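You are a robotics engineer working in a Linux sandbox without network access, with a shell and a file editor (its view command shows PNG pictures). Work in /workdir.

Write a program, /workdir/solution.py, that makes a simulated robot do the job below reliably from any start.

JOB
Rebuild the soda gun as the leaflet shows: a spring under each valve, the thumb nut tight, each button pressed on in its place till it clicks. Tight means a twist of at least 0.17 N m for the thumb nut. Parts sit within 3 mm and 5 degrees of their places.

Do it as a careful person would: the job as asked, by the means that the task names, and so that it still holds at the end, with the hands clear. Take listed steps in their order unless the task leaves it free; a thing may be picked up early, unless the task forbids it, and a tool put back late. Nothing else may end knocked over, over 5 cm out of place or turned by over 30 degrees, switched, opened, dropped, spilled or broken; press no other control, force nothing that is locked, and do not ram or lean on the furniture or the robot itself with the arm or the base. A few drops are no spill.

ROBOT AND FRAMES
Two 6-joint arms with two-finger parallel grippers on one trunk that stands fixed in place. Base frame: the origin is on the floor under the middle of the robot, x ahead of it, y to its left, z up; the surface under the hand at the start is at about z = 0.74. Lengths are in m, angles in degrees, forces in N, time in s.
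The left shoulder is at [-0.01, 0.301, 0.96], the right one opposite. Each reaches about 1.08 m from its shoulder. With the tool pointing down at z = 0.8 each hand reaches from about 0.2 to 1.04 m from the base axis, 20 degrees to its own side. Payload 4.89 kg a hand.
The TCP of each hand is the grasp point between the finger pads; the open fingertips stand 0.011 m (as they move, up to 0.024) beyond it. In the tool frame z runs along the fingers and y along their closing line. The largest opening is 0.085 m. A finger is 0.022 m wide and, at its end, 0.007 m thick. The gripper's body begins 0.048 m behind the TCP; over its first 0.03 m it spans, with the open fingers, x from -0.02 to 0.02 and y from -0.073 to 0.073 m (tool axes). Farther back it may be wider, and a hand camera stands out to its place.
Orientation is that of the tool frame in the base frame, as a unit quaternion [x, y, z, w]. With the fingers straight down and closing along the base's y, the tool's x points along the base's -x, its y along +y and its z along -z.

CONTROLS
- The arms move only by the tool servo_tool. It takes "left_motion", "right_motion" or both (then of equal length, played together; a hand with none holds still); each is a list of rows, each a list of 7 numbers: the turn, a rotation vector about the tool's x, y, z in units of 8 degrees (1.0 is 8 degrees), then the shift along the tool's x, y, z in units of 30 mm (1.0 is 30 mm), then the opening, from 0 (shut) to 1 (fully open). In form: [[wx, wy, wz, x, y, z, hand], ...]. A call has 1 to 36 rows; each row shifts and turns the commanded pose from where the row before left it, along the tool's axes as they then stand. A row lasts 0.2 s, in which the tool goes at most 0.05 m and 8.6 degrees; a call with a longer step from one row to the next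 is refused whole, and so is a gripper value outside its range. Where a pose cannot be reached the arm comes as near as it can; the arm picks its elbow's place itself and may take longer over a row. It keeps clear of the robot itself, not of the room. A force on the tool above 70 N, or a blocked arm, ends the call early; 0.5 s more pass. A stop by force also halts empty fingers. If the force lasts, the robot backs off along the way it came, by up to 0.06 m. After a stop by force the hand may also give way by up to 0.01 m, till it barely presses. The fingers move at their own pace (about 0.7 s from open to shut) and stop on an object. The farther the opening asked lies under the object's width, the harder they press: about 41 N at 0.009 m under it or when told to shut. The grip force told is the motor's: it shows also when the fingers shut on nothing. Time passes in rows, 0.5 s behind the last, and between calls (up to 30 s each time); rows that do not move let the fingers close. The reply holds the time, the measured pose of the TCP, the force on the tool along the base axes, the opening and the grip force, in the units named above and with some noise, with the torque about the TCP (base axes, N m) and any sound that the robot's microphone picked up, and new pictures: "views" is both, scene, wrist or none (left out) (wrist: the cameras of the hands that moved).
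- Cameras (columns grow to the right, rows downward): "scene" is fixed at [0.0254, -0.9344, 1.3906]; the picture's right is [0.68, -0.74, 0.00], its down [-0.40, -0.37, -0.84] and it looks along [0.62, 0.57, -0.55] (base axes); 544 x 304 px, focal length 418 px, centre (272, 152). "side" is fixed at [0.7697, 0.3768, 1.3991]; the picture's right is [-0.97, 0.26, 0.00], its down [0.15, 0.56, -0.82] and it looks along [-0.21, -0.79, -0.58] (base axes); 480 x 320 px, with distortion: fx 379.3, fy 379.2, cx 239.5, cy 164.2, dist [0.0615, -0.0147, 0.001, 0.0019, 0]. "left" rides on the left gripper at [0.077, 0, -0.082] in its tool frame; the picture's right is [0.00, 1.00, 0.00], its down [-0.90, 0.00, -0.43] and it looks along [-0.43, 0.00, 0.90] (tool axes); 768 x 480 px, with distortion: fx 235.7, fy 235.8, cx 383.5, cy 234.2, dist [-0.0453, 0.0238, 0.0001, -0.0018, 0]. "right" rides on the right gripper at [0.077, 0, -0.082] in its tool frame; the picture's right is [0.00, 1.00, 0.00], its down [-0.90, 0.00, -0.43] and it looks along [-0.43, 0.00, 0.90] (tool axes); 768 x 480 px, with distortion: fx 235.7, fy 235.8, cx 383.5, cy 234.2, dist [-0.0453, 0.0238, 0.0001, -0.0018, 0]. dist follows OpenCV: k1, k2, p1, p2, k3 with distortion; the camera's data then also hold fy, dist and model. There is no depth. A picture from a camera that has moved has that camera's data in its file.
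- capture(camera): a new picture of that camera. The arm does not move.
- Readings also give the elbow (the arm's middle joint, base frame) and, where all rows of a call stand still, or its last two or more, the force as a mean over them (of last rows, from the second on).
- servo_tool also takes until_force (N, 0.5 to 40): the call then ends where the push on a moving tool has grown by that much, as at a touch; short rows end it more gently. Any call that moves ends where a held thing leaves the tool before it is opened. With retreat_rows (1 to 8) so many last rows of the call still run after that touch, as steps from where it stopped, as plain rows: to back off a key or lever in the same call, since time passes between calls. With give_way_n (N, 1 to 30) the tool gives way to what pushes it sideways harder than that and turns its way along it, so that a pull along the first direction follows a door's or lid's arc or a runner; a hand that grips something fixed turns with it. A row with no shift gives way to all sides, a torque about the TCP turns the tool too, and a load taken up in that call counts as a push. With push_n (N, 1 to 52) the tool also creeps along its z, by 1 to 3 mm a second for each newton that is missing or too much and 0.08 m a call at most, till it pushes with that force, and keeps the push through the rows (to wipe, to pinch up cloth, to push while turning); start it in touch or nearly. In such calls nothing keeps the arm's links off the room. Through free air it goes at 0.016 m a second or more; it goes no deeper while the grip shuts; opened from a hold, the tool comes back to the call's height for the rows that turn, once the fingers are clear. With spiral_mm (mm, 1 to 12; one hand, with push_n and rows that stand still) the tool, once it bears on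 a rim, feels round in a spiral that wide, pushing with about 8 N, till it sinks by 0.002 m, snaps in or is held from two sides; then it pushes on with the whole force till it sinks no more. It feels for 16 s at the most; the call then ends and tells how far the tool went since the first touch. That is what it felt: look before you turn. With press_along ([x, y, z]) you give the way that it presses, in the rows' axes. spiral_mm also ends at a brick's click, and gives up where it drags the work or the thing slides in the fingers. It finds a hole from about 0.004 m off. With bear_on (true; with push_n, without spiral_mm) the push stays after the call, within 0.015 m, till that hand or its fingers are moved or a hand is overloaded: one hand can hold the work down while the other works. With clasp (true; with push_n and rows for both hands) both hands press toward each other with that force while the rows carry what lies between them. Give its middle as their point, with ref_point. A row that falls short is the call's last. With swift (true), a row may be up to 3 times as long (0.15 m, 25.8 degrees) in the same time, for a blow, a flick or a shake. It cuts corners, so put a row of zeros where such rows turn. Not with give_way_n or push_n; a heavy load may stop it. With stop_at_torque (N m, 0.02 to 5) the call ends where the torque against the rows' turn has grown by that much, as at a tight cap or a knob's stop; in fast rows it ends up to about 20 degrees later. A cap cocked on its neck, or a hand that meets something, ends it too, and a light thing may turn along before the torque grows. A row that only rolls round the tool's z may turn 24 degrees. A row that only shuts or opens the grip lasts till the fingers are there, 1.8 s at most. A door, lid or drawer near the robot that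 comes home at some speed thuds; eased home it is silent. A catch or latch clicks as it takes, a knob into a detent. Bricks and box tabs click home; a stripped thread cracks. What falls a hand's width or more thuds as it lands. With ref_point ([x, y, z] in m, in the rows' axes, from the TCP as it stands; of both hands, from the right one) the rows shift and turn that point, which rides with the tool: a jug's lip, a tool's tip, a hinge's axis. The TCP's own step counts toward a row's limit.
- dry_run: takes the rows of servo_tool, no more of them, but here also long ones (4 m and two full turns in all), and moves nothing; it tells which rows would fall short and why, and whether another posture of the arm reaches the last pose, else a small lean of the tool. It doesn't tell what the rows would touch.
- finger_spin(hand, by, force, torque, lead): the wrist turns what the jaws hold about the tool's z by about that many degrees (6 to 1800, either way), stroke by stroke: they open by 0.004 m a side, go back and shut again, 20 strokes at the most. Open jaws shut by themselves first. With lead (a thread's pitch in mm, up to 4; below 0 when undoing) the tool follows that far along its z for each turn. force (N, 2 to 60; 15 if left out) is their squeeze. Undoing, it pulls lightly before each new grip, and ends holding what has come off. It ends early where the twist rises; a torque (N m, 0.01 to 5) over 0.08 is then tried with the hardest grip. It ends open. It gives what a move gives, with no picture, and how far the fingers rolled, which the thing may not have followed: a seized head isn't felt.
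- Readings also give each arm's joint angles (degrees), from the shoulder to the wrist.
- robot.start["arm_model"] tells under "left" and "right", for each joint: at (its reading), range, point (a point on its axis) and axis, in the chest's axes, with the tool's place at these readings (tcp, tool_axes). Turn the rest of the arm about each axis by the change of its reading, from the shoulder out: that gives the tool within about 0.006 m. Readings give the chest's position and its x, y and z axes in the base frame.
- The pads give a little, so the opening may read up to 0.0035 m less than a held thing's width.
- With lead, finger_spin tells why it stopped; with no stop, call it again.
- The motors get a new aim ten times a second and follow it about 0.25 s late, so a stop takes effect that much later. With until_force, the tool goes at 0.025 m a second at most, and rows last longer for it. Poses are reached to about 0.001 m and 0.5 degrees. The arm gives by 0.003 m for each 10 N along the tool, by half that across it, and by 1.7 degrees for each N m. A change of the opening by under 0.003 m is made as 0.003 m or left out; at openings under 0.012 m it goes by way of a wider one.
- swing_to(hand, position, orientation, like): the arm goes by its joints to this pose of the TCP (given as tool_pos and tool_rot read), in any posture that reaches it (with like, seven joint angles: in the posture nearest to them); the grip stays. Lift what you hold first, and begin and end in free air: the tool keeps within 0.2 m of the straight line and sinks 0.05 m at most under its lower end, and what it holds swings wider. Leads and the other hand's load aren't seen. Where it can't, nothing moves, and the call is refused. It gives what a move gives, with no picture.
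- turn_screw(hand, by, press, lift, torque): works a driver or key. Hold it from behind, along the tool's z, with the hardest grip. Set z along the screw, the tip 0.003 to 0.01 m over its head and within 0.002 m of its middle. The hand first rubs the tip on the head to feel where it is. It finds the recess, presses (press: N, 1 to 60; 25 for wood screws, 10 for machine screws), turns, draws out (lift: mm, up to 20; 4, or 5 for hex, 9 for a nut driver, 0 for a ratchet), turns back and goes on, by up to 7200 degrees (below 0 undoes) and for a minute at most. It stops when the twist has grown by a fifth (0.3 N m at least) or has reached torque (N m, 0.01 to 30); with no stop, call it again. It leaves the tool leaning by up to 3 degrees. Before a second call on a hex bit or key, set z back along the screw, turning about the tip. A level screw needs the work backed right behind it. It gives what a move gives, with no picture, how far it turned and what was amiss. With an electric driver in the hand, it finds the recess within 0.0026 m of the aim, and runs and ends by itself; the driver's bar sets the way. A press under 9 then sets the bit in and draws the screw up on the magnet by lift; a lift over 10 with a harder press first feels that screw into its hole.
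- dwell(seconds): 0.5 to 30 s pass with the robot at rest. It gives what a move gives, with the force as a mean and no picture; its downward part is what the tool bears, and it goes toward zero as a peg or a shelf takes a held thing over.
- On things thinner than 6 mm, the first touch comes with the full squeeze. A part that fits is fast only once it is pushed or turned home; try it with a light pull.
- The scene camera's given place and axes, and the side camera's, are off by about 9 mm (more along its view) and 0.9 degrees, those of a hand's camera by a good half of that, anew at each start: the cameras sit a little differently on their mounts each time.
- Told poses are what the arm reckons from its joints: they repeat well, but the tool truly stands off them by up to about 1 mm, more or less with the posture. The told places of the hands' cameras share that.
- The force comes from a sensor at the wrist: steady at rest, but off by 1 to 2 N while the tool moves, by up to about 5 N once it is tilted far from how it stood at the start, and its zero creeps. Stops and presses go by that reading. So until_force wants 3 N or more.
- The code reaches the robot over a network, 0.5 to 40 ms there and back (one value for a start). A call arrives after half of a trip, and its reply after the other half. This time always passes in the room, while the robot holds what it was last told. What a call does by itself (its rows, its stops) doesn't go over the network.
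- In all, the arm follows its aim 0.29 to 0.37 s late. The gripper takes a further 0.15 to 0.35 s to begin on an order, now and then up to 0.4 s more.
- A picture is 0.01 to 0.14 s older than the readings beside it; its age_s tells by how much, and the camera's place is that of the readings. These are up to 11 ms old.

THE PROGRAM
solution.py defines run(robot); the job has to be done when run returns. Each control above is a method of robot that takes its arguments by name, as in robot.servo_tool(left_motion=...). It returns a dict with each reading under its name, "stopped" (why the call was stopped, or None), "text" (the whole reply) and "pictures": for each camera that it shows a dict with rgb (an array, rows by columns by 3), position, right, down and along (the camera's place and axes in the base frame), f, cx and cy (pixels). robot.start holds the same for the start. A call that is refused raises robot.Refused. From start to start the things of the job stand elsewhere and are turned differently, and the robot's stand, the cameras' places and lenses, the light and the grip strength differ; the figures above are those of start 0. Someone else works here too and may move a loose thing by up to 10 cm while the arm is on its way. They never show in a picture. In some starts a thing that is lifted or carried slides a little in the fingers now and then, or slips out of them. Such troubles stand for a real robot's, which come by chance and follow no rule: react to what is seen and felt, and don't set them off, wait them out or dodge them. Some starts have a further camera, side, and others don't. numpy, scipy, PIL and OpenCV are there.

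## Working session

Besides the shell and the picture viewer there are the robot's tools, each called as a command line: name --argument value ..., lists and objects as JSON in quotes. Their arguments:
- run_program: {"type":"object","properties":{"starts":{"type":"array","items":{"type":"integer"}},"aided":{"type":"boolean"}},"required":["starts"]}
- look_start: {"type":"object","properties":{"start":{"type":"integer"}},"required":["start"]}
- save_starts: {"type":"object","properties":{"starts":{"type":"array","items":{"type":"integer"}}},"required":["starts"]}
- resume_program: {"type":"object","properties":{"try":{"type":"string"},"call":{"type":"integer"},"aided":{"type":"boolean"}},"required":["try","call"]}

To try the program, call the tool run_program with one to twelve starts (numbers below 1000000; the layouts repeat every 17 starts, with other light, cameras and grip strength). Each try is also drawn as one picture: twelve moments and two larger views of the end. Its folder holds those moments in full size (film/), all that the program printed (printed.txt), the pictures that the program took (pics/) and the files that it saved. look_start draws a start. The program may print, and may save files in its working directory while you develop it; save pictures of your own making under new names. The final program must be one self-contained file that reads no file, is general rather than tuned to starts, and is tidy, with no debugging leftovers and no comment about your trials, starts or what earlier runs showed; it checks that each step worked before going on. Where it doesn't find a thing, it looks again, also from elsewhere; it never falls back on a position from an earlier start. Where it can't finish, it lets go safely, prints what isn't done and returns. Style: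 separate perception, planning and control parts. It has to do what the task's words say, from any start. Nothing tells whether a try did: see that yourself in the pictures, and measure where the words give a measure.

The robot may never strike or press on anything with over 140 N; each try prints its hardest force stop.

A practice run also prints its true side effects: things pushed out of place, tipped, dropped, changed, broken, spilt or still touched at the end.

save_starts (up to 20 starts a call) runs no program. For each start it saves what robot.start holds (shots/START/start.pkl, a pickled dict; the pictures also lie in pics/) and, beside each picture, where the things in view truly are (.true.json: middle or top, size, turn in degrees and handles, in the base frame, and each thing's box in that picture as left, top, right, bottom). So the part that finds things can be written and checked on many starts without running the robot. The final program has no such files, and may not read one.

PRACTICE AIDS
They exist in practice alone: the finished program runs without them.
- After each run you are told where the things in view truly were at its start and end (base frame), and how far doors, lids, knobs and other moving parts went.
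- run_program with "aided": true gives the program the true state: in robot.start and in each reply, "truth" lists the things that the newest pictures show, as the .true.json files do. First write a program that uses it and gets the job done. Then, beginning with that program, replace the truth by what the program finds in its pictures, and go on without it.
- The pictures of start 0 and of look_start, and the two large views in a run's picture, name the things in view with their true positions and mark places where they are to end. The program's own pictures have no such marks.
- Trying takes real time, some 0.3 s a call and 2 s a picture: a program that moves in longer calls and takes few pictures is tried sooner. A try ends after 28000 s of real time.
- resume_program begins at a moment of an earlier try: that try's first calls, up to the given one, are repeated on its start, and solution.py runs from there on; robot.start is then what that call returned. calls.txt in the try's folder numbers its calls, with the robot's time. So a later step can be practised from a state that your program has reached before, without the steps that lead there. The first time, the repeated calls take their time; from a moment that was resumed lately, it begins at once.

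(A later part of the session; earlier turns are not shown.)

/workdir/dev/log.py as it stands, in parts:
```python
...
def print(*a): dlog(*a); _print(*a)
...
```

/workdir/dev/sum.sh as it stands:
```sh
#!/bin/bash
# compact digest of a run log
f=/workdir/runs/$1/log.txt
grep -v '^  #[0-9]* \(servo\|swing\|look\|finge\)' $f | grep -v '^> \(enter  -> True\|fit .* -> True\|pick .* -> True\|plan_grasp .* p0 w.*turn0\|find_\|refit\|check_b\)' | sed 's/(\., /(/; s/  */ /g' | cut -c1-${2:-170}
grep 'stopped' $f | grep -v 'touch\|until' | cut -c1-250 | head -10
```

View /tmp/b.png

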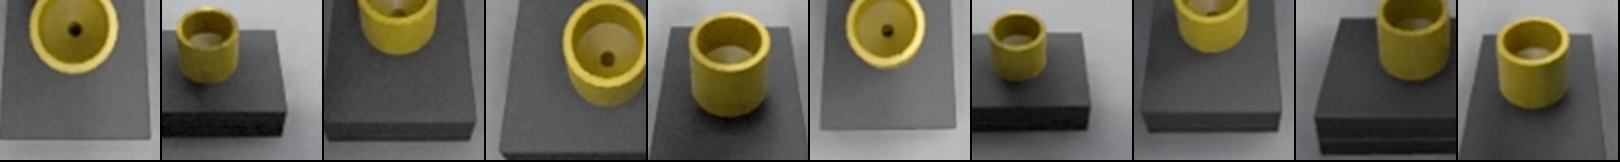

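```bash
cd /workdir; ls; cat dev/mk.sh; cat dev/s2.sh; wc -l src/*; cat src/40_job.py
```

```text
__pycache__
dev
pics
runs
shots
solution.py
src
start0
#!/bin/bash
cd /workdir; cat src/[0-9]*.py dev/log.py "$@" > solution.py; python3 -m py_compile solution.py
#!/bin/bash
for r in /workdir/runs/$1*; do r=$(basename $r); L=/workdir/runs/$r/log.txt; echo == $r; dev/sum.sh $r 150 | grep -v "^> inspect.*-> [a-z]*\[[-0-9. ]*\] 0\.[5-9]" | grep -v 'bore_signs\|calibrate\|fetch_plate.*True\|plan_plate_grasp -> G\|finge\|^> touch\|press_button.*True' | head -${2:-50}; grep bore_signs $L | sed 's/.*(\(....\)[0-9]*, \(....\).*/\1,\2/' | tr '\n' ' '; echo; echo touch $(grep '^> touch' $L | awk '{print $4}'); echo $(grep -o "^  #[0-9]* [a-z0-9]* .*'heard': '[^']*'" $L | sed "s/^  #\([0-9]*\) \([a-z0-9]*\).*'heard': '\([^']*\)'/\1:\3/") nut $(grep finge $L | sed 's/.*torque.: \([0-9.]*\).*{\(.......\).*rolled.: \([0-9]*\).*/\1\2\3/'); grep -v ^EXC /workdir/runs/$r/printed.txt | tail -5; done
  151 src/00_head.py
  217 src/10_view.py
  164 src/12_scene.py
  274 src/14_parts.py
  466 src/20_plan.py
  133 src/30_arm.py
  503 src/40_job.py
 1908 total


MOST_SURVEYS = 12


class Handler:
    """Finds the things on the bench and brings them into the hand."""

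    def __init__(self, robot):
        self.robot, self.arm = robot, Arm(robot)
        self.scene = None
        self.surveys = 0
        self.troubles = []      # places at which a look or a grasp came to nothing
        self.first_seen = []    # the parts as they were laid out
        self.held = None        # the thing taken last, in the tool's frame, till it is let go
        self.grasp = None

    # ---- moving ----
    def travel(self, goal):
        """Go to a free pose, round the things on the bench."""
        boxes = hand_boxes(max(self.arm.width, self.arm.opening))
        if self.held:
            boxes = np.concatenate([boxes, [load_box(self.held)]])
        hub = self.scene.gun.p - [0.17, 0.0, 0.0]
        route = plan_route(self.arm.pose, goal, boxes, self.scene.obstacles(), hub)
        if route is None:
            raise Setback("no free way")
        self.arm.follow(route)

    def look_at(self, point, spin, size=0.02, slant=0):
        pose = plan_look(point, size, max(self.arm.width, self.arm.opening), self.scene.obstacles(), spin, slant)
        if pose is None:
            raise Setback("no place to look from")
        self.travel(pose)
        return self.arm.look()

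    def look_round(self, point, spin, size=0.02):
        """Slanting pictures of a place from four sides."""
        return [self.look_at(point, turn, size, slant=40) for turn in sorted(wrap(spin + np.arange(0, 360, 90)))]

    # ---- finding ----
    def explore(self):
        """Find the gun, calibrate the camera on it and map the bench."""
        self.robot.swing_to(hand="left", position=[0.40, 0.42, 1.15], orientation=[0, 1, 0, 0],
                            like=self.robot.start["left_joint angles"])
        gun, overviews = None, []
        for place in ([0.72, -0.28], [0.80, 0.05], [0.80, -0.55], [0.60, -0.1], [0.60, -0.45]):
            if gun and len(overviews) >= 3:
                break
            pose = Pose([*place, TABLE_Z + 0.34], 0, -12)
            if not overviews:
                self.arm.swing(pose)
            self.arm.follow([pose])
            overviews.append(self.look_and_centre())
            gun = gun or find_gun(overviews[-1], pose.p + [0.03, 0.0, 0.0], 0.25)
        if gun is None:
            raise Unfinished("the gun was not found")
        gun = self.calibrate_camera(gun)
        overviews = [View(view.picture, view.opening, self.arm.calibration) for view in overviews]
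        self.scene = Scene(gun, find_leaflets(overviews, gun))
        self.survey(with_plate=True)
        self.first_seen = list(self.scene.parts)

    def look_and_centre(self):
        """A picture, after which the camera's told place is tied to the arm's."""
        view = self.arm.look()
        self.arm.calibration.offset = self.arm.calibration.offset + view.tool.p - self.arm.position
        return View(view.picture, view.opening, self.arm.calibration)

    def calibrate_camera(self, gun):
        """Look at the bores from all round to learn how the camera sits; returns the gun's exact frame."""
        calibration, views, offsets = self.arm.calibration, [], []
        self.arm.follow([within_reach(Pose([*gun.p[:2], TABLE_Z + 0.30]))])
        stations = [(0, 0.07, 0.0, 0.12), (90, 0.0, 0.0, 0.09), (90, 0.06, 0.05, 0.05),
                    (0, 0.0, 0.0, 0.07), (-90, 0.06, -0.05, 0.05), (-90, 0.0, 0.0, 0.09)]
        for lift in (0.0, 0.02):
            for spin, ahead, side, height in stations:
                place = gun.p + heading(spin) * ahead + heading(spin + 90) * side + UP * (height + lift)
                self.arm.follow([within_reach(Pose(place, spin))])
                views.append(self.look_and_centre())
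                offsets.append(calibration.offset)
            calibration.offset = np.mean(offsets, axis=0)
            views = [View(view.picture, view.opening, calibration) for view in views]
            mount, exact_gun, error = calibrate(views, gun)
            if error < 0.6:
                calibration.mount = mount
                calibration.white = white_balance(views[:1], exact_gun)
                return exact_gun
        raise Unfinished("the camera could not be calibrated on the gun")

    def survey(self, with_plate=False):
        """Look over the whole bench, each time from other places, and note where the loose things are."""
        scene, views = self.scene, []
        self.arm.opening = MAX_OPENING
        self.arm.follow([within_reach(Pose([*self.arm.pose.p[:2], TABLE_Z + 0.175], self.arm.pose.spin))])
        for pose in survey_poses(scene.gun, self.surveys % 3):
            self.travel(pose)
            views.append(self.arm.look())
        self.surveys += 1
        if with_plate:
            scene.plate = find_plate(views, scene.tall_solids())
            scene.rest = scene.rest or scene.plate
        scene.rack = scene.rack or find_rack(views, scene.gun, scene.solids())
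        grid = level_grid([scene.gun.p[0] - 0.06, scene.gun.p[1] - 0.07, TABLE_Z + 0.007], 0.46, 0.002)
        scene.clutter = find_clutter(views, scene, grid)
        self.update_parts(views, grid)

    def update_parts(self, views, grid):
        """Replace what is known of the small parts where some pictures show the bench."""
        found, seen = spot_parts(views, self.scene, grid)
        shown = grid[ndi.binary_erosion(seen, iterations=6)]
        self.scene.parts = [part for part in self.scene.parts
                            if not np.any(np.linalg.norm((shown - part.centre)[:, :2], axis=1) < 0.002)]
        for part in found:
            self.scene.note(part)

    def trouble_at(self, part):
        return sum(np.linalg.norm(place - part.centre) < 0.012 for place in self.troubles)

    def inspect(self, part):
        """A close look at a part and its neighbours; returns it as it now is, or None.

        One picture from above will do for a part that plainly stands where it stood at first.
        """
        scene = self.scene
        self.arm.opening = 2 * part.radius + 0.012
        views = [self.look_at(part.centre, scene.gun.yaw + 90 * self.trouble_at(part))]
        fresh = identify(views, part.centre, scene)
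        if fresh and fresh.score > 0.4 and not (
                fresh.upright and fresh.doubt < 0 and not self.trouble_at(part)
                and any(np.linalg.norm(fresh.centre - other.centre) < 0.004 for other in self.first_seen)):
            views += self.look_round(fresh.centre, bearing(fresh.axis))
            fresh = identify(views, fresh.centre, scene)
        found = fresh and fresh.doubt < 1 and fresh.name == part.name
        self.update_parts(views[:1], level_grid([*part.centre[:2], TABLE_Z + 0.007], 0.055 if found else 0.13, 0.002))
        scene.forget(part)
        if fresh and fresh.doubt < 1:
            scene.note(fresh)
        return fresh if found else None

    def find(self, name):
        """A part of some name that has just been seen from close by.

        Of equally sure ones, those that take a leaning hand come first, while the gun is still bare.
        """
        def rank(part):
            doubt = max(part.doubt, 0.3) + 0.6 * self.scene.misleading(part.centre)
            return -1.0 if self.scene.on_gun(part.centre) else doubt + 0.5 * self.trouble_at(part)

        def order(part):
            easy = arm_posture(Pose(part.centre + UP * 0.02)) is not None
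            return rank(part), easy, np.linalg.norm(part.centre - SHOULDER)

        for surveys, patience in enumerate((0.85, 1.1, 1.7, 2.5)):
            if surveys and self.surveys < MOST_SURVEYS:
                self.survey()
            while known := [part for part in self.scene.parts
                            if part.name == name and rank(part) < patience and self.trouble_at(part) < 5]:
                part = min(known, key=order)
                try:
                    if fresh := self.inspect(part):
                        return fresh
                except Setback:
                    self.arm.back_off()
                self.troubles.append(part.centre)
        raise Unfinished(f"no {name} was found that can be taken")

    # ---- grasping ----
    def take(self, held, grasp, squeeze=0.0):
        """Close on a thing and lift it; False if it isn't there or something is in the way."""
        arm = self.arm
        arm.opening = grasp.opening
        self.travel(grasp.hover)
        least = 0.004 if grasp.rough else grasp.width - 0.003
        if arm.probe(grasp.pose, slow=0.0) < 0.0025 and least < arm.grip(squeeze) < grasp.width + 0.0018:
            self.held, self.grasp, arm.holding = held, grasp, True
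            return True
        arm.grip(grasp.opening)
        arm.play(between(arm.pose, grasp.hover, 0.012, 8))
        return False

    def lift(self):
        clear = self.grasp.pose.moved(UP * 0.007)
        self.arm.play(between(self.arm.pose, clear, 0.007, 8) + between(clear, self.grasp.hover, 0.012, 8))

    def let_go(self, slack):
        self.held = None
        self.arm.grip(self.grasp.width + slack)

    def pick(self, part):
        """Lift a part that has just been seen; None if there is no room for the hand, False if it is missed."""
        grasp = plan_grasp(part, self.scene.obstacles(without=part), self.scene.gun.yaw)
        if grasp is None:
            return None
        self.scene.forget(part)
        try:
            self.take(replace(part, centre=grasp.pose.local(part.centre), axis=part.axis @ grasp.pose.R), grasp)
        finally:
            if not self.held:
                self.scene.note(part)
        if self.held:
            self.lift()
        return bool(self.held)

    def fetch(self, name):
        """Bring a part into the upright hand.

        A part that lies, or that the upright hand cannot get at, is first stood up in the open.
        """
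        for _ in range(12):
            part = self.find(name)
            picked = self.pick(part)
            if picked and part.upright and self.grasp.pose.pitch == 0 and not self.grasp.rough:
                return
            if picked:
                self.put_away()
            elif picked is False or not self.make_room(part):
                self.troubles.append(part.centre)
        raise Unfinished(f"the {name} could not be picked up")

    def make_room(self, part):
        """Set aside a neighbour that is in the way of a part; False if there is none."""
        scene = self.scene
        others = [other for other in scene.parts if other is not part and other.doubt < 0.5
                  and np.linalg.norm(other.centre - part.centre) < 0.17]
        if not plan_grasp(part, replace(scene, parts=[]).obstacles(), scene.gun.yaw):
            return False
        for other in sorted(others, key=lambda other: np.linalg.norm(other.centre - part.centre)):
            if plan_grasp(other, scene.obstacles(without=other), scene.gun.yaw):
                other = self.inspect(other)
                if other and self.pick(other):
                    self.put_away()
                    return True
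                break
        return False

    def fetch_plate(self):
        """Bring the plate into the hand; False if that has to be tried again."""
        scene = self.scene
        if scene.plate is None:
            self.survey(with_plate=True)
            return False
        self.arm.opening = PLATE_WIDTH + 0.012
        view = self.look_at(scene.plate.world([np.mean(PLATE_ENDS), 0.0, 0.0]), wrap(scene.plate.yaw), 0.052)
        plate = scene.plate = find_plate([view], [], (scene.plate.p[2] - PLATE_THICKNESS, TABLE_Z))
        if plate and plate.R[2, 2] > 0.999 and plate.p[2] > TABLE_Z + PLATE_REST:
            scene.rest = plate
        grasp = plate and plan_plate_grasp(plate, scene.obstacles(without=plate), scene.gun)
        if not grasp or not self.take(Frame(grasp.pose.R.T @ plate.R, grasp.pose.local(plate.p)), grasp, 0.04):
            return False
        scene.plate = None
        self.lift()
        return True

    def put_away(self):
        """Set the held part on an open piece of the table, or the plate back where it lay."""
        held, there = self.held, self.grasp
        if isinstance(held, Part):
            there, part = plan_set_down(held, there, self.scene) or (None, None)
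        if there is None:
            raise Unfinished("there is no room to set a part down")
        self.travel(there.pose.moved(UP * 0.03))
        self.arm.probe(there.pose.moved(-UP * 0.002))
        self.let_go(there.slack)
        self.arm.shift(there.hover.p - there.pose.p)
        if isinstance(held, Part):
            self.scene.note(part)
        else:
            self.scene.plate = Frame(there.pose.R @ held.R, there.pose.world(held.p))


class Assembler:
    """The steps of the leaflet."""

    def __init__(self, robot):
        self.hands = Handler(robot)
        self.arm = self.hands.arm
        self.todo = list(STEPS)

    scene = property(lambda self: self.hands.scene)
    gun = property(lambda self: self.hands.scene.gun)

    def work(self):
        self.hands.explore()
        tries = Counter()
        while self.todo:
            step = name, bore = self.todo[0]
            tries[step] += 1
            if tries[step] > 9:
                raise Unfinished(f"the {name} would not go in place")
            try:
                self.recover()
                if step in self.todo and self.fit(name, bore):
                    self.todo.remove(step)
                    if name in ("spring", "spool") and name not in dict(self.todo):
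                        self.check_bores(name)
                if not self.hands.held:
                    self.check_buttons()
            except Setback:
                self.arm.back_off()

    # ---- checking and recovering ----
    def look_at_gun(self):
        self.arm.opening = PLATE_WIDTH
        return self.hands.look_at(self.gun.world([0.01, 0.0, 0.0]), self.gun.yaw, 0.045)

    def check_bores(self, name):
        """See which bores hold a spring, or a spool, with more looks at surprises, and put the steps right."""
        view = self.look_at_gun()
        empty = []
        for k, bore in enumerate(BORES):
            holds = bore_holds(view, self.gun, bore, name)
            if holds == ((name, k) in self.todo):
                looks = (self.hands.look_at(self.gun.world(bore), spin, slant=8) for spin in (-90, 0, 90))
                holds = any(bore_holds(look, self.gun, bore, name) for look in looks)
            if not holds:
                empty.append((name, k))
        self.todo = empty + [step for step in self.todo if step[0] != name]
        if name == "spool":
            self.scene.fitted = [self.seated(name, bore) for k, bore in enumerate(BORES) if (name, k) not in empty]
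        return view

    def check_buttons(self):
        """Press the fitted buttons once more if a catch was heard to let go, and put the steps right."""
        for _ in range(4):
            if not self.arm.popped:
                return
            self.arm.popped = False
            for bore, name in enumerate(BUTTONS):
                if (name, bore) not in self.todo and not self.press_button(name, bore):
                    self.todo.insert(0, (name, bore))
                    self.search_gun(name)
        raise Unfinished("a button keeps coming off its stem")

    def seated(self, name, place):
        """A part as it stands when it is fitted at a place of the gun."""
        part = Part(name, self.gun.world(place), score=1.0)
        return part.resting(self.gun.p[2] + (STEM_TOP - part.length if name == "spool" else PLATE_SEAT), UP)

    def recover(self):
        """Deal with what a failed try has left: a thing still in the hand, or one that fell."""
        hands, held = self.hands, self.hands.held
        if held is None:
            return
        if self.arm.holding:
            self.arm.rise_to(self.gun.p[2] + 0.075)
            return hands.put_away()
        hands.held = None
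        self.arm.back_off()
        if np.linalg.norm((self.arm.pose.p - self.gun.p)[:2]) < 0.2:
            self.search_gun(held.name if isinstance(held, Part) else "plate")

    def search_gun(self, name):
        """See whether a thing that fell has come to rest on the gun, in a place of its kind or loose."""
        scene, top = self.scene, self.gun.p[2]
        in_turn = name == self.todo[0][0]
        view = self.check_bores(name) if in_turn and name in ("spring", "spool") else self.look_at_gun()
        if name == "plate":
            scene.plate = find_plate([view], [], (top + STEM_TOP, top))
            return
        views = [view] + self.hands.look_round(self.gun.world([0.01, 0.0, 0.0]), self.gun.yaw + 45, 0.03)
        loose = spot_on_gun(views, scene, name)
        if loose and in_turn and name in BUTTONS and loose.upright and np.linalg.norm(
                (self.gun.local(loose.centre) - BORES[self.todo[0][1]])[:2]) < 0.003:
            if self.press_button(name, self.todo[0][1]):
                self.todo.pop(0)
                return
        if loose:
            scene.note(loose)

    # ---- fitting ----
    def fit(self, name, bore):
        """One step; False if it has to be tried again."""
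        if name == "plate":
            return self.hands.fetch_plate() and self.fit_plate()
        self.hands.fetch(name)
        if name == "nut":
            return self.fit_nut()
        return self.fit_button(name, bore) if name in BUTTONS else self.fit_valve_part(name, bore)

    def rise(self):
        self.arm.rise_to(self.gun.p[2] + 0.075)

    def contact_pose(self, place):
        """The pose in which the held thing's foot, or the plate's underside, is at a place of the gun."""
        held, point = self.hands.held, self.gun.world(place)
        if isinstance(held, Part):
            foot, spin, step = held.along(0.0), self.gun.yaw, 180
        else:
            foot, step = held.world(-UP * PLATE_THICKNESS), 360
            spin = self.gun.yaw - bearing(Pose(np.zeros(3)).R @ held.R[:, 0])
        spin = reachable_spin(point + UP * 0.06, spin, step, self.arm.pose.spin)
        return Pose(point - Pose(np.zeros(3), spin).world(foot), spin)

    def hover(self, place):
        self.hands.travel(self.contact_pose([*place[:2], GUN_FITTINGS[1][2] + 0.012]))

    def enter(self, place, depth, least, spiral=4):
        """Lower the held thing by up to `depth` past its first contact at a place; True if it went the `least` way.

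        If it stays on the rim, the hand feels round for the way in.
        """
        self.hover(place)
        contact = self.contact_pose(place)
        self.arm.probe(contact.moved(-UP * depth), slow=depth + 0.005)
        if contact.p[2] - self.arm.position[2] < least:
            self.arm.feel_for_hole(spiral)
        return contact.p[2] - self.arm.position[2] >= least

    def touch(self, place):
        """Set the shut fingertips on what stands at a place of the gun; returns its height over the top face."""
        self.arm.opening = 0.0
        point = self.gun.world(place)
        spin = reachable_spin(point + UP * 0.06, self.gun.yaw, 90, self.arm.pose.spin)
        self.hands.travel(Pose(point + UP * (fingertip(0.0) + 0.045), spin))
        self.arm.grip(0.0)
        self.arm.probe(Pose(point + UP * (fingertip(0.0) + 0.014), spin), slow=0.016)
        return self.arm.position[2] - fingertip(0.0) - self.gun.p[2]

    def fit_valve_part(self, name, bore):
        depth, least = (0.0065, 0.004) if name == "spring" else (0.0155, 0.006)
        if not self.enter(BORES[bore], depth, least, spiral=5):
            return False
        self.hands.let_go(0.008)
        self.rise()
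        if name == "spool":
            self.scene.fitted.append(self.seated(name, BORES[bore]))
        return True

    def fit_plate(self):
        hands, place = self.hands, UP * STEM_TOP
        self.hover(place)
        view = self.arm.look()
        if seen := refit_plate(view, Frame(view.tool.R @ hands.held.R, view.tool.world(hands.held.p))):
            hands.held = Frame(view.tool.R.T @ seen.R, view.tool.local(seen.p))
        if not self.enter(place, 0.018, 0.006):
            return False
        hands.let_go(0.012)
        self.rise()
        self.scene.covered = True
        return True

    def fit_nut(self):
        if not self.enter(STUD + UP * STUD_HEIGHT, 2 * NUT_ENTRY, 0.003, spiral=5):
            return False
        self.hands.held = None
        tight = any(self.arm.screw(1800, torque) for torque in (0.28, 0.28, 0.28, 0.23, 0.2))
        self.rise()
        height = self.touch(STUD)
        self.rise()
        if not tight or abs(height - NUT_TOP) > 0.003:
            raise Unfinished("the thumb nut is not tight on the plate")
        self.scene.fitted.append(self.seated("nut", STUD))
        return True

    def fit_button(self, name, bore):
        """Set a button on its stem and press it from above; pressed in the grip, it would take the fingers too deep."""
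        clicks = self.arm.clicks
        if not self.enter(BORES[bore] + UP * STEM_TOP, 0.012, 0.005) and self.arm.clicks == clicks:
            return False
        self.hands.let_go(0.005)
        self.rise()
        home = self.press_button(name, bore)
        if home and self.arm.clicks == clicks:
            home = self.press_button(name, bore, force=33.0)
        if not home:
            self.search_gun(name)
        return home

    def press_button(self, name, bore, force=20.0):
        """Press a button with the shut fingertips; True if it clicks or is found to be home."""
        clicks, button = self.arm.clicks, self.seated(name, BORES[bore])
        self.scene.fitted = [part for part in self.scene.fitted if part.name != name]
        height = self.touch(BORES[bore])
        self.arm.probe(self.arm.pose.moved(-UP * 0.018), slow=0.018, force=force, step=0.001)
        self.rise()
        home = self.arm.clicks > clicks or abs(height - BUTTON_TOP) < 0.003
        if home:
            self.scene.fitted.append(button)
        return home

    def leave(self):
        """Set down what is still held and take the hand away from the work."""
        with suppress(Unfinished, Setback, self.hands.robot.Refused):
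            if self.arm.holding:
                self.recover()
        with suppress(Setback, self.hands.robot.Refused):
            self.hands.held = None
            self.arm.grip(min(self.arm.width + 0.008, MAX_OPENING))
            self.arm.rise_to(TABLE_Z + 0.17)
            if self.scene:
                self.hands.travel(Pose([self.gun.p[0] - 0.2, self.gun.p[1], TABLE_Z + 0.26]))


def run(robot):
    assembler = Assembler(robot)
    try:
        assembler.work()
    except (Unfinished, Setback, robot.Refused) as reason:
        left = ", ".join(f"{name} button" if name in BUTTONS else name if bore is None else f"{name} {bore + 1}"
                         for name, bore in assembler.todo)
        print(f"Stopped: {reason}. Not done: {left}.")
    assembler.leave()
```

```bash
cd /workdir; sed -i 's/doubt = max(part.doubt, 0.3) + 0.6/doubt = max(part.doubt, 0.2) + 0.6/' src/40_job.py; dev/mk.sh; python3 -c "
print([(s,s%17) for s in range(5100,5117)])"; cat dev/log.py; nproc
```

```text
[(5100, 0), (5101, 1), (5102, 2), (5103, 3), (5104, 4), (5105, 5), (5106, 6), (5107, 7), (5108, 8), (5109, 9), (5110, 10), (5111, 11), (5112, 12), (5113, 13), (5114, 14), (5115, 15), (5116, 16)]

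# ---- dev logging ----
import pickle as _pk, time as _tm, sys as _sys, traceback as _tb
np.set_printoptions(precision=4,suppress=True,linewidth=220)
_logf=open('log.txt','a'); _print=print
def dlog(*a): _print(*a,file=_logf,flush=True)
def print(*a): dlog(*a); _print(*a)
LIMIT=[1500,4]
class _Spy:
    def __init__(s,robot):
        s.r=robot; s.start=robot.start; s.Refused=robot.Refused; s.n=0; s.last=robot.start; s.tag=''; s.truth=None
    def __getattr__(s,name):
        f=getattr(s.r,name)
        def call(**kw):
            if s.last['clock']>LIMIT[0] or _A and _A[0].hands.surveys>LIMIT[1]: raise RuntimeError('dev limit')
            rep=f(**kw); s.n+=1; s.truth=rep.get('truth')
            if 'right_tool_pos' in rep:
                s.last=rep
                o={k:v for k,v in kw.items() if 'motion' not in k and k not in('like','orientation','hand','position')}
                dlog('  #%d %s%s %s t%.1f p%s F%s w%.4f f%.0f'%(s.n,name[:5],len(kw.get('right_motion',[])) or '',o or '',rep['clock'],rep['right_tool_pos'],rep['right_wrist_force'],rep['right_width'],rep['right_finger_force']),
                  {k:v for k,v in rep.items() if v is not None and k not in('text','pictures','clock','truth','chest position','chest axes') and not k.startswith(('left','right','stopped in'))} or '')
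                first=rep['text'].split('\n')[0]
                if not first.startswith('clock') and not rep['stopped']: dlog('     TEXT',first[:400])
            return rep
        return call
_look=Arm.look
def _logged(self,*a,**k):
    v=_look(self,*a,**k); r=self.robot
    f=_sys._getframe(1); tag=f.f_code.co_name
    while tag in('look_at','look_and_centre','look_round','<listcomp>','look_at_gun','g'): f=f.f_back; tag=f.f_code.co_name
    if tag=='inspect': p=f.f_locals['part']; tag+=' %s %.4f %.4f %.4f'%(p.name,*p.centre)
    dlog('  #%d look %s'%(r.n,tag))
    pic=dict(v.picture); pic['rgb']=cv2.imencode('.png',np.asarray(pic['rgb'],np.uint8))[1]
    _pk.dump(dict(picture=pic,width=v.opening,cal=(self.calibration.offset,self.calibration.mount,self.calibration.white),tag=tag,truth=r.truth,reading={k:x for k,x in r.last.items() if k not in('pictures','text')},pose=(self.pose.p,self.pose.spin,self.pose.pitch),scene=_dump_scene()),open('v%04d.pkl'%r.n,'wb'))
    return v
Arm.look=_logged
_A=[]
def _dump_scene():
    s=_A and _A[0].hands.scene
    if not s: return None
    fr=lambda f: f and (f.p,f.yaw)
    return dict(gun=fr(s.gun),leaflets=[(fr(f),w) for f,w in s.leaflets],rack=fr(s.rack),rest=fr(s.rest),plate=fr(s.plate),clutter=s.clutter.astype(np.float32),parts=[(p.name,p.centre,p.axis,p.score) for p in s.parts],fitted=[(p.name,p.centre,p.axis,p.score) for p in s.fitted],covered=s.covered)
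def _show(x):
    if isinstance(x,Part): return '%s%s%s %.2f'%(x.name,x.centre,'' if x.upright else ' axis%s'%x.axis.round(2),x.score)
    if isinstance(x,Grasp): return 'Grasp(%s w%.3f turn%.0f)'%(_show(x.pose),x.width,x.turn)
    if isinstance(x,Pose): return '%s s%.0f p%.0f'%(x.p,x.spin,x.pitch)
    if isinstance(x,Frame): return '%s y%.1f'%(x.p,x.yaw)
    if isinstance(x,(tuple,list)): return '('+', '.join(_show(y) for y in x[:8])+')'
    if isinstance(x,float): return '%.4f'%x
    if isinstance(x,np.ndarray) and x.size>8 or isinstance(x,(View,Scene,Handler,Assembler,Arm)): return '.'
    return str(x)
def _trace(owner,name,args=True):
    f=globals()[name] if owner is None else getattr(owner,name)
    def g(*a,**k):
        t=_tm.process_time()
        try: r=f(*a,**k)
        except Exception as e:
            dlog('EXC',name,type(e).__name__,e); raise
        dlog('>',name,_show(a) if args else '','->',_show(r),'%.1fs'%(_tm.process_time()-t)); return r
    if owner is None: globals()[name]=g
    else: setattr(owner,name,g)
for _n in('inspect','pick','fetch_plate','put_away','make_room','survey'): _trace(Handler,_n)
for _n in ['fit','enter','touch','press_button','check_bores','search_gun']: _trace(Assembler,_n,_n in('fit','search_gun'))
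for _n in('spot_on_gun','bore_signs','plan_grasp','plan_plate_grasp','find_plate','refit_plate','calibrate','find_rack','find_leaflets'): _trace(None,_n,False)
_init=Assembler.__init__
def _init2(self,robot): _init(self,robot); _A.append(self)
Assembler.__init__=_init2
_run=run
def run(robot):
    spy=_Spy(robot); t=_tm.time()
    try: _run(spy)
    except Exception: print(_tb.format_exc()[-900:])
    dlog('END calls %d clock %.0f real %.0f cpu %.0f'%(spy.n,spy.last['clock'],_tm.time()-t,_tm.process_time()))
2
```

```bash
cd /workdir; sed -i 's/^LIMIT=.*/LIMIT=[2200,7]/' dev/log.py; dev/mk.sh
```

```text
(no output)
```

run_program --starts '[5101,5103,5102,5105,5108,5113]'

```text
start 5101: the program ran to its end; ended at 1171 s after 483 calls; force stops 0; side effects: none; picture: runs/028_start5101/film.png
truly, at the start (base frame, m): valve spring middle [0.616, -0.325, 0.748], turned -36.0 degrees; valve spool middle [0.661, -0.132, 0.746], turned 2.0 degrees; valve spring middle [0.635, -0.464, 0.748], turned -28.0 degrees; valve spool middle [0.584, -0.39, 0.754], turned 82.0 degrees; valve spring middle [0.542, 0.0, 0.748], turned 131.0 degrees; valve spool middle [0.465, -0.365, 0.754], turned 30.0 degrees; valve spring middle [0.424, -0.296, 0.748], turned -11.0 degrees; valve spool middle [0.607, -0.259, 0.754], turned 53.0 degrees; valve spring middle [0.621, -0.165, 0.748], turned 83.0 degrees; valve spool middle [0.557, -0.033, 0.754], turned -25.0 degrees; valve spring middle [0.63, -0.131, 0.748], turned 76.0 degrees; valve spool middle [0.703, -0.489, 0.754], turned 106.0 degrees; button plate middle [0.69, -0.065, 0.756], turned 0.0 degrees; thumb nut middle [0.342, -0.318, 0.748], turned -65.0 degrees; white push button middle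 [0.427, -0.224, 0.747], turned -171.0 degrees; yellow push button middle [0.605, -0.039, 0.747], turned 165.0 degrees
truly, at the end (base frame, m): valve spring middle [0.703, -0.22, 0.805], turned -105.0 degrees; valve spool middle [0.676, -0.219, 0.827], turned 13.0 degrees; valve spring middle [0.704, -0.192, 0.805], turned -13.0 degrees; valve spool middle [0.676, -0.193, 0.827], turned 53.0 degrees; valve spring middle [0.676, -0.245, 0.805], turned 149.0 degrees; valve spool middle [0.704, -0.245, 0.827], turned 30.0 degrees; valve spring middle [0.703, -0.245, 0.805], turned -25.0 degrees; valve spool middle [0.704, -0.219, 0.827], turned -16.0 degrees; valve spring middle [0.676, -0.193, 0.805], turned 11.0 degrees; valve spool middle [0.704, -0.193, 0.827], turned -51.0 degrees; valve spring middle [0.676, -0.219, 0.805], turned 70.0 degrees; valve spool middle [0.676, -0.245, 0.827], turned 104.0 degrees; button plate middle [0.69, -0.234, 0.828], turned -90.0 degrees; thumb nut middle [0.69, -0.28, 0.839], turned -101.0 degrees; white push button middle [0.704, -0.193, 0.838], turned -170.0 degrees; yellow push button middle [0.704, -0.219, 0.838], turned 124.0 degrees

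start 5103: the program ran to its end; ended at 1014 s after 418 calls; force stops 0; side effects: none; picture: runs/028_start5103/film.png
truly, at the start (base frame, m): valve spring middle [0.574, -0.05, 0.748], turned -26.0 degrees; valve spool middle [0.767, -0.406, 0.754], turned -161.0 degrees; valve spring middle [0.788, -0.343, 0.748], turned 113.0 degrees; valve spool middle [0.481, -0.059, 0.754], turned 46.0 degrees; valve spring middle [0.655, -0.068, 0.748], turned 14.0 degrees; valve spool middle [0.602, -0.318, 0.754], turned -68.0 degrees; valve spring middle [0.439, -0.293, 0.748], turned -68.0 degrees; valve spool middle [0.723, -0.543, 0.754], turned 27.0 degrees; valve spring middle [0.407, -0.208, 0.748], turned -64.0 degrees; valve spool middle [0.396, -0.259, 0.754], turned 138.0 degrees; valve spring middle [0.569, -0.459, 0.748], turned -74.0 degrees; valve spool middle [0.776, -0.219, 0.754], turned 112.0 degrees; button plate middle [0.698, -0.15, 0.756], turned 7.0 degrees; thumb nut middle [0.759, -0.451, 0.748], turned 54.0 degrees; white push button middle [0.513, -0.426, 0.747], turned 53.0 degrees; yellow push button middle [0.459, -0.405, 0.747], turned -6.0 degrees
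truly, at the end (base frame, m): valve spring middle [0.676, -0.295, 0.805], turned -19.0 degrees; valve spool middle [0.677, -0.295, 0.827], turned -91.0 degrees; valve spring middle [0.676, -0.242, 0.805], turned 49.0 degrees; valve spool middle [0.704, -0.268, 0.827], turned 46.0 degrees; valve spring middle [0.676, -0.268, 0.805], turned 16.0 degrees; valve spool middle [0.676, -0.243, 0.827], turned -30.0 degrees; valve spring middle [0.704, -0.294, 0.805], turned -92.0 degrees; valve spring middle [0.704, -0.268, 0.805], turned -74.0 degrees; valve spool middle [0.704, -0.294, 0.827], turned 144.0 degrees; valve spring middle [0.704, -0.242, 0.805], turned -80.0 degrees; valve spool middle [0.676, -0.269, 0.827], turned 142.0 degrees; button plate middle [0.69, -0.284, 0.828], turned -90.0 degrees; thumb nut middle [0.69, -0.329, 0.839], turned 102.0 degrees; white push button middle [0.704, -0.243, 0.838], turned 53.0 degrees; yellow push button middle [0.704, -0.269, 0.838], turned -6.0 degrees; red push button middle [0.704, -0.295, 0.838], turned -176.0 degrees

start 5102: the program ran to its end; ended at 1019 s after 389 calls; force stops 0; side effects: none; picture: runs/028_start5102/film.png
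truly, at the start (base frame, m): valve spring middle [0.86, -0.068, 0.748], turned 126.0 degrees; valve spool middle [0.604, 0.0, 0.754], turned -68.0 degrees; valve spring middle [0.454, -0.175, 0.748], turned -74.0 degrees; valve spring middle [0.656, -0.181, 0.748], turned -153.0 degrees; valve spool middle [0.645, -0.454, 0.754], turned -165.0 degrees; valve spring middle [0.932, -0.071, 0.748], turned -63.0 degrees; valve spool middle [0.68, -0.237, 0.754], turned 129.0 degrees; valve spring middle [0.684, -0.615, 0.748], turned 81.0 degrees; valve spool middle [0.402, -0.105, 0.754], turned -165.0 degrees; valve spring middle [0.713, -0.484, 0.748], turned 32.0 degrees; valve spool middle [0.65, -0.515, 0.754], turned 15.0 degrees; button plate middle [0.729, -0.057, 0.756], turned 4.0 degrees; thumb nut middle [0.513, -0.248, 0.748], turned -5.0 degrees; white push button middle [0.568, -0.419, 0.747], turned 127.0 degrees; yellow push button middle [0.585, -0.501, 0.747], turned -91.0 degrees; red push button middle [0.402, -0.337, 0.747], turned -25.0 degrees
truly, at the end (base frame, m): valve spring middle [0.726, -0.143, 0.805], turned 126.0 degrees; valve spool middle [0.726, -0.169, 0.827], turned -68.0 degrees; valve spring middle [0.755, -0.196, 0.805], turned -75.0 degrees; valve spring middle [0.754, -0.144, 0.805], turned 137.0 degrees; valve spool middle [0.754, -0.169, 0.827], turned -165.0 degrees; valve spring middle [0.754, -0.169, 0.805], turned -97.0 degrees; valve spool middle [0.726, -0.195, 0.827], turned -144.0 degrees; valve spring middle [0.726, -0.169, 0.805], turned 71.0 degrees; valve spool middle [0.754, -0.194, 0.827], turned -165.0 degrees; valve spring middle [0.726, -0.195, 0.805], turned 40.0 degrees; valve spool middle [0.754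, -0.143, 0.827], turned 11.0 degrees; button plate middle [0.741, -0.184, 0.828], turned -90.0 degrees; thumb nut middle [0.74, -0.23, 0.839], turned -99.0 degrees; white push button middle [0.754, -0.142, 0.838], turned 127.0 degrees; yellow push button middle [0.755, -0.168, 0.838], turned -90.0 degrees; red push button middle [0.755, -0.194, 0.838], turned -24.0 degrees

start 5105: the program ran to its end; ended at 1216 s after 565 calls; force stops 0; side effects: none; picture: runs/028_start5105/film.png
truly, at the start (base frame, m): valve spring middle [0.715, -0.115, 0.748], turned 137.0 degrees; valve spool middle [0.5, -0.267, 0.754], turned -75.0 degrees; valve spring middle [0.495, -0.169, 0.748], turned -39.0 degrees; valve spool middle [0.795, -0.491, 0.754], turned -174.0 degrees; valve spring middle [0.659, -0.036, 0.748], turned -133.0 degrees; valve spool middle [0.706, -0.386, 0.754], turned -110.0 degrees; valve spring middle [0.669, -0.481, 0.748], turned 97.0 degrees; valve spool middle [0.88, -0.185, 0.754], turned 175.0 degrees; valve spring middle [0.695, -0.422, 0.748], turned 59.0 degrees; valve spool middle [0.583, -0.374, 0.754], turned -104.0 degrees; valve spring middle [0.565, -0.136, 0.748], turned 131.0 degrees; valve spool middle [0.544, -0.503, 0.754], turned -51.0 degrees; button plate middle [0.835, -0.105, 0.756], turned -9.0 degrees; thumb nut middle [0.839, -0.526, 0.748], turned -138.0 degrees; white push button middle [0.881, -0.421, 0.747], turned -108.0 degrees; yellow push button middle [0.862, -0.263, 0.747], turned -24.0 degrees
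truly, at the end (base frame, m): valve spring middle [0.776, -0.193, 0.805], turned -155.0 degrees; valve spool middle [0.805, -0.245, 0.827], turned -74.0 degrees; valve spring middle [0.804, -0.245, 0.805], turned -42.0 degrees; valve spool middle [0.776, -0.22, 0.827], turned -173.0 degrees; valve spring middle [0.776, -0.218, 0.805], turned -135.0 degrees; valve spool middle [0.776, -0.245, 0.827], turned -61.0 degrees; valve spring middle [0.804, -0.193, 0.805], turned 108.0 degrees; valve spool middle [0.65, -0.438, 0.746], turned 70.0 degrees; valve spring middle [0.777, -0.244, 0.805], turned 40.0 degrees; valve spool middle [0.804, -0.193, 0.827], turned -104.0 degrees; valve spring middle [0.804, -0.219, 0.805], turned -159.0 degrees; valve spool middle [0.805, -0.218, 0.827], turned -52.0 degrees; button plate middle [0.835, -0.105, 0.756], turned -9.0 degrees; thumb nut middle [0.839, -0.526, 0.748], turned -138.0 degrees; white push button middle [0.881, -0.421, 0.747], turned -108.0 degrees; yellow push button middle [0.862, -0.263, 0.747], turned -24.0 degrees
Stopped: the spool could not be picked up. Not done: spool 6, plate, nut, red button, yellow button, white button, orange button, green button, blue button.

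start 5108: the program ran to its end; ended at 878 s after 330 calls; force stops 0; side effects: none; picture: runs/028_start5108/film.png
truly, at the start (base frame, m): valve spring middle [0.714, -0.181, 0.748], turned -105.0 degrees; valve spool middle [0.875, -0.131, 0.754], turned -113.0 degrees; valve spring middle [0.717, -0.078, 0.748], turned -59.0 degrees; valve spool middle [0.895, -0.184, 0.754], turned 72.0 degrees; valve spring middle [0.689, -0.393, 0.748], turned 107.0 degrees; valve spool middle [0.554, -0.143, 0.754], turned 31.0 degrees; valve spring middle [0.622, -0.007, 0.748], turned -44.0 degrees; valve spool middle [0.535, -0.358, 0.754], turned -19.0 degrees; valve spring middle [0.54, -0.315, 0.748], turned 153.0 degrees; valve spool middle [0.518, -0.27, 0.754], turned 163.0 degrees; valve spring middle [0.589, 0.014, 0.748], turned 73.0 degrees; valve spool middle [0.647, -0.394, 0.754], turned -146.0 degrees; button plate middle [0.782, -0.01, 0.756], turned 13.0 degrees; thumb nut middle [0.753, -0.534, 0.748], turned -170.0 degrees; white push button middle [0.826, -0.413, 0.747], turned -73.0 degrees; yellow push button middle [0.861, -0.273, 0.747], turned -51.0 degrees
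truly, at the end (base frame, m): valve spring middle [0.777, -0.195, 0.805], turned 161.0 degrees; valve spool middle [0.777, -0.168, 0.827], turned -73.0 degrees; valve spring middle [0.777, -0.142, 0.805], turned -56.0 degrees; valve spool middle [0.777, -0.143, 0.827], turned 72.0 degrees; valve spring middle [0.804, -0.168, 0.805], turned 104.0 degrees; valve spool middle [0.805, -0.143, 0.827], turned 31.0 degrees; valve spring middle [0.777, -0.168, 0.805], turned -50.0 degrees; valve spool middle [0.804, -0.195, 0.827], turned -18.0 degrees; valve spring middle [0.805, -0.195, 0.805], turned 160.0 degrees; valve spool middle [0.804, -0.168, 0.827], turned 163.0 degrees; valve spring middle [0.805, -0.143, 0.805], turned 75.0 degrees; valve spool middle [0.777, -0.194, 0.827], turned -146.0 degrees; button plate middle [0.791, -0.184, 0.828], turned -90.0 degrees; thumb nut middle [0.79, -0.23, 0.839], turned 155.0 degrees; white push button middle [0.804, -0.142, 0.839], turned -73.0 degrees; yellow push button middle [0.805, -0.168, 0.838], turned -143.0 degrees

start 5113: the program ran to its end; ended at 1121 s after 465 calls; force stops 0; side effects: none; picture: runs/028_start5113/film.png
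truly, at the start (base frame, m): valve spring middle [0.619, -0.269, 0.748], turned 104.0 degrees; valve spool middle [0.793, -0.098, 0.754], turned -134.0 degrees; valve spring middle [0.68, -0.584, 0.748], turned -176.0 degrees; valve spool middle [0.97, -0.448, 0.754], turned 100.0 degrees; valve spring middle [0.78, -0.574, 0.748], turned -48.0 degrees; valve spool middle [0.731, -0.513, 0.754], turned -40.0 degrees; valve spring middle [0.811, -0.149, 0.748], turned 9.0 degrees; valve spool middle [0.773, -0.492, 0.754], turned -156.0 degrees; valve spring middle [0.821, -0.485, 0.748], turned -154.0 degrees; valve spool middle [0.764, -0.685, 0.754], turned -52.0 degrees; valve spring middle [0.814, -0.31, 0.748], turned -13.0 degrees; valve spool middle [0.974, -0.396, 0.754], turned -84.0 degrees; button plate middle [0.896, -0.182, 0.756], turned 7.0 degrees; thumb nut middle [0.867, -0.579, 0.748], turned -108.0 degrees; white push button middle [0.972, -0.252, 0.747], turned -150.0 degrees; yellow push button middle [0.969, -0.362, 0.747], turned 134.0 degrees
truly, at the end (base frame, m): valve spring middle [0.876, -0.319, 0.805], turned 110.0 degrees; valve spool middle [0.876, -0.345, 0.827], turned -134.0 degrees; valve spring middle [0.876, -0.293, 0.805], turned -163.0 degrees; valve spool middle [0.876, -0.319, 0.827], turned 161.0 degrees; valve spring middle [0.904, -0.344, 0.805], turned -34.0 degrees; valve spool middle [0.904, -0.344, 0.827], turned -38.0 degrees; valve spring middle [0.876, -0.344, 0.805], turned -8.0 degrees; valve spool middle [0.904, -0.319, 0.827], turned -155.0 degrees; valve spring middle [0.904, -0.292, 0.805], turned 143.0 degrees; valve spool middle [0.904, -0.293, 0.827], turned -52.0 degrees; valve spring middle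 [0.904, -0.318, 0.805], turned -59.0 degrees; valve spool middle [0.876, -0.293, 0.827], turned -173.0 degrees; button plate middle [0.891, -0.334, 0.828], turned -90.0 degrees; thumb nut middle [0.89, -0.38, 0.839], turned -144.0 degrees; white push button middle [0.905, -0.292, 0.838], turned -154.0 degrees; yellow push button middle [0.905, -0.318, 0.838], turned 64.0 degrees
```

```bash
cd /workdir; dev/s2.sh 028_start5105 150; tail -3 runs/028_start5105/log.txt
```

```text
== 028_start5105
> survey (.) -> None 39.2s
> spot_on_gun -> None 9.2s
> search_gun (spool) -> None 9.9s
> survey (.) -> None 18.7s
> inspect (spool[ 0.8851 -0.1905 0.746 ] axis[ 0.77 -0.64 0. ] 0.78) -> spool[ 0.8846 -0.1902 0.746 ] axis[ 0.8 -0.6 0. ] 0.67 6.8s
> plan_grasp -> Grasp([ 0.8808 -0.1874 0.7671] s-37 p10 w0.012 turn0) 0.1s
> put_away (.) -> None 1.0s
> inspect (spool[ 0.6506 -0.4398 0.746 ] axis[ 0.82 -0.57 0. ] 0.67) -> spool[ 0.6506 -0.4399 0.746 ] axis[ 0.83 -0.56 0. ] 0.69 5.6s
> plan_grasp -> Grasp([ 0.6685 -0.452 0.7654] s-34 p50 w0.006 turn-90) 0.0s
> survey (.) -> None 16.8s
> inspect (spool[ 0.6797 -0.4545 0.746 ] axis[ 0.87 -0.48 0. ] 0.72) -> spool[ 0.6804 -0.4545 0.746 ] axis[ 0.87 -0.48 0. ] 0.66 5.5s
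> put_away (.) -> None 0.1s
> inspect (spool[ 0.6506 -0.4398 0.746 ] axis[ 0.82 -0.57 -0. ] 0.66) -> spool[ 0.6507 -0.4399 0.746 ] axis[ 0.83 -0.56 0. ] 0.68 6.0s
> plan_grasp -> Grasp([ 0.6687 -0.452 0.7654] s-34 p50 w0.006 turn-90) 0.0s
> survey (.) -> None 14.8s
> inspect (spool[ 0.6909 -0.4614 0.746 ] axis[ 0.92 -0.39 0. ] 0.70) -> spool[ 0.6907 -0.4614 0.746 ] axis[ 0.92 -0.39 0. ] 0.67 6.5s
> put_away (.) -> None 0.1s
> inspect (spool[ 0.6506 -0.4398 0.746 ] axis[ 0.94 -0.34 -0. ] 0.67) -> spool[ 0.6507 -0.4401 0.746 ] axis[ 0.94 -0.34 0. ] 0.67 6.6s
> put_away (.) -> None 0.1s
> inspect (spool[ 0.6506 -0.4398 0.746 ] axis[ 0.94 -0.34 -0. ] 0.67) -> spool[ 0.6502 -0.4403 0.746 ] axis[ 0.94 -0.34 0. ] 0.67 7.0s
> put_away (.) -> None 0.1s
> inspect (spool[ 0.6506 -0.4398 0.746 ] axis[ 0.94 -0.34 -0. ] 0.67) -> spool[ 0.6502 -0.4394 0.746 ] axis[ 0.94 -0.34 0. ] 0.66 6.3s
> put_away (.) -> None 0.1s
> inspect (spool[ 0.6506 -0.4398 0.746 ] axis[ 0.94 -0.34 -0. ] 0.66) -> spool[ 0.6506 -0.4401 0.746 ] axis[ 0.94 -0.34 0. ] 0.67 6.9s
> put_away (.) -> None 0.1s
> inspect (spool[ 0.6506 -0.4398 0.746 ] axis[ 0.94 -0.34 -0. ] 0.67) -> spool[ 0.6502 -0.44 0.746 ] axis[ 0.94 -0.34 0. ] 0.67 6.1s
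> put_away (.) -> None 0.1s
> inspect (spool[ 0.6506 -0.4398 0.746 ] axis[ 0.94 -0.34 -0. ] 0.67) -> spool[ 0.65 -0.4401 0.746 ] axis[ 0.94 -0.34 0. ] 0.67 6.9s
> put_away (.) -> None 0.1s
> inspect (spool[ 0.6506 -0.4398 0.746 ] axis[ 0.94 -0.34 -0. ] 0.67) -> spool[ 0.6506 -0.4398 0.746 ] axis[ 0.94 -0.34 0. ] 0.66 6.0s
> put_away (.) -> None 0.1s
> inspect (spool[ 0.6506 -0.4398 0.746 ] axis[ 0.94 -0.34 -0. ] 0.66) -> spool[ 0.651 -0.44 0.746] axis[ 0.94 -0.34 0. ] 0.67 6.5s
> put_away (.) -> None 0.1s
> inspect (spool[ 0.6506 -0.4398 0.746 ] axis[ 0.94 -0.34 -0. ] 0.67) -> spool[ 0.6504 -0.4403 0.746 ] axis[ 0.94 -0.34 0. ] 0.67 6.7s
> put_away (.) -> None 0.1s
> inspect (spool[ 0.6506 -0.4398 0.746 ] axis[ 0.94 -0.34 -0. ] 0.67) -> spool[ 0.6506 -0.4401 0.746 ] axis[ 0.94 -0.34 0. ] 0.67 6.5s
> put_away (.) -> None 0.1s
> inspect (spool[ 0.6506 -0.4398 0.746 ] axis[ 0.94 -0.34 -0. ] 0.67) -> spool[ 0.6507 -0.4403 0.746 ] axis[ 0.94 -0.34 0. ] 0.67 6.3s
> put_away (.) -> None 0.1s
EXC fit Unfinished the spool could not be picked up
Stopped: the spool could not be picked up. Not done: spool 6, plate, nut, red button, yellow button, white button, orange button, green button, blue b
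END calls 565 clock 1216 real 2363 cpu 234
  #167 servo11  t371.1 p[0.8315, -0.1888, 0.8979] F[0.3, 0.2, 0.4] w0.0000 f35 {'stopped': 'stopped in row 7 (right hand): the held thing left the tool; the commanded pose is now the measured one', 'heard': 'thud'}
  #245 servo4  t546.7 p[0.6858, -0.4631, 0.7957] F[-0.4, 1.0, -0.9] w0.0000 f34 {'stopped': 'stopped in row 4 (right hand): the held thing left the tool; the commanded pose is now the measured one'}
  #312 servo4  t683.2 p[0.6855, -0.4639, 0.7955] F[-0.1, 1.2, -0.6] w0.0000 f35 {'stopped': 'stopped in row 4 (right hand): the held thing left the tool; the commanded pose is now the measured one'}
1.45,0.30 0.63,0.42 0.87,0.31 0.84,0.19 0.51,0.21 0.76,0.17 1.06,2.75 0.85,2.49 0.91,1.71 1.03,2.23 0.78,1.91 0.60,0.17 
touch
167:thud nut EXC enter Setback the held thing has left the fingers EXC fit Setback the held thing has left the fingers EXC pick Setback the held thing has left the fingers EXC fit Setback the held thing has left the fingers EXC pick Setback the held thing has left the fingers EXC fit Setback the held thing has left the fingers
Stopped: the spool could not be picked up. Not done: spool 6, plate, nut, red button, yellow button, white button, orange button, green button, blue button.
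  #564 servo9  t1215.2 p[0.5911, -0.2196, 0.9997] F[0.0, 0.0, 0.0] w0.0315 f0 
  #565 swing  t1216.2 p[0.5912, -0.2197, 0.9997] F[0.0, 0.2, 0.3] w0.0315 f0 
END calls 565 clock 1216 real 2363 cpu 234
```

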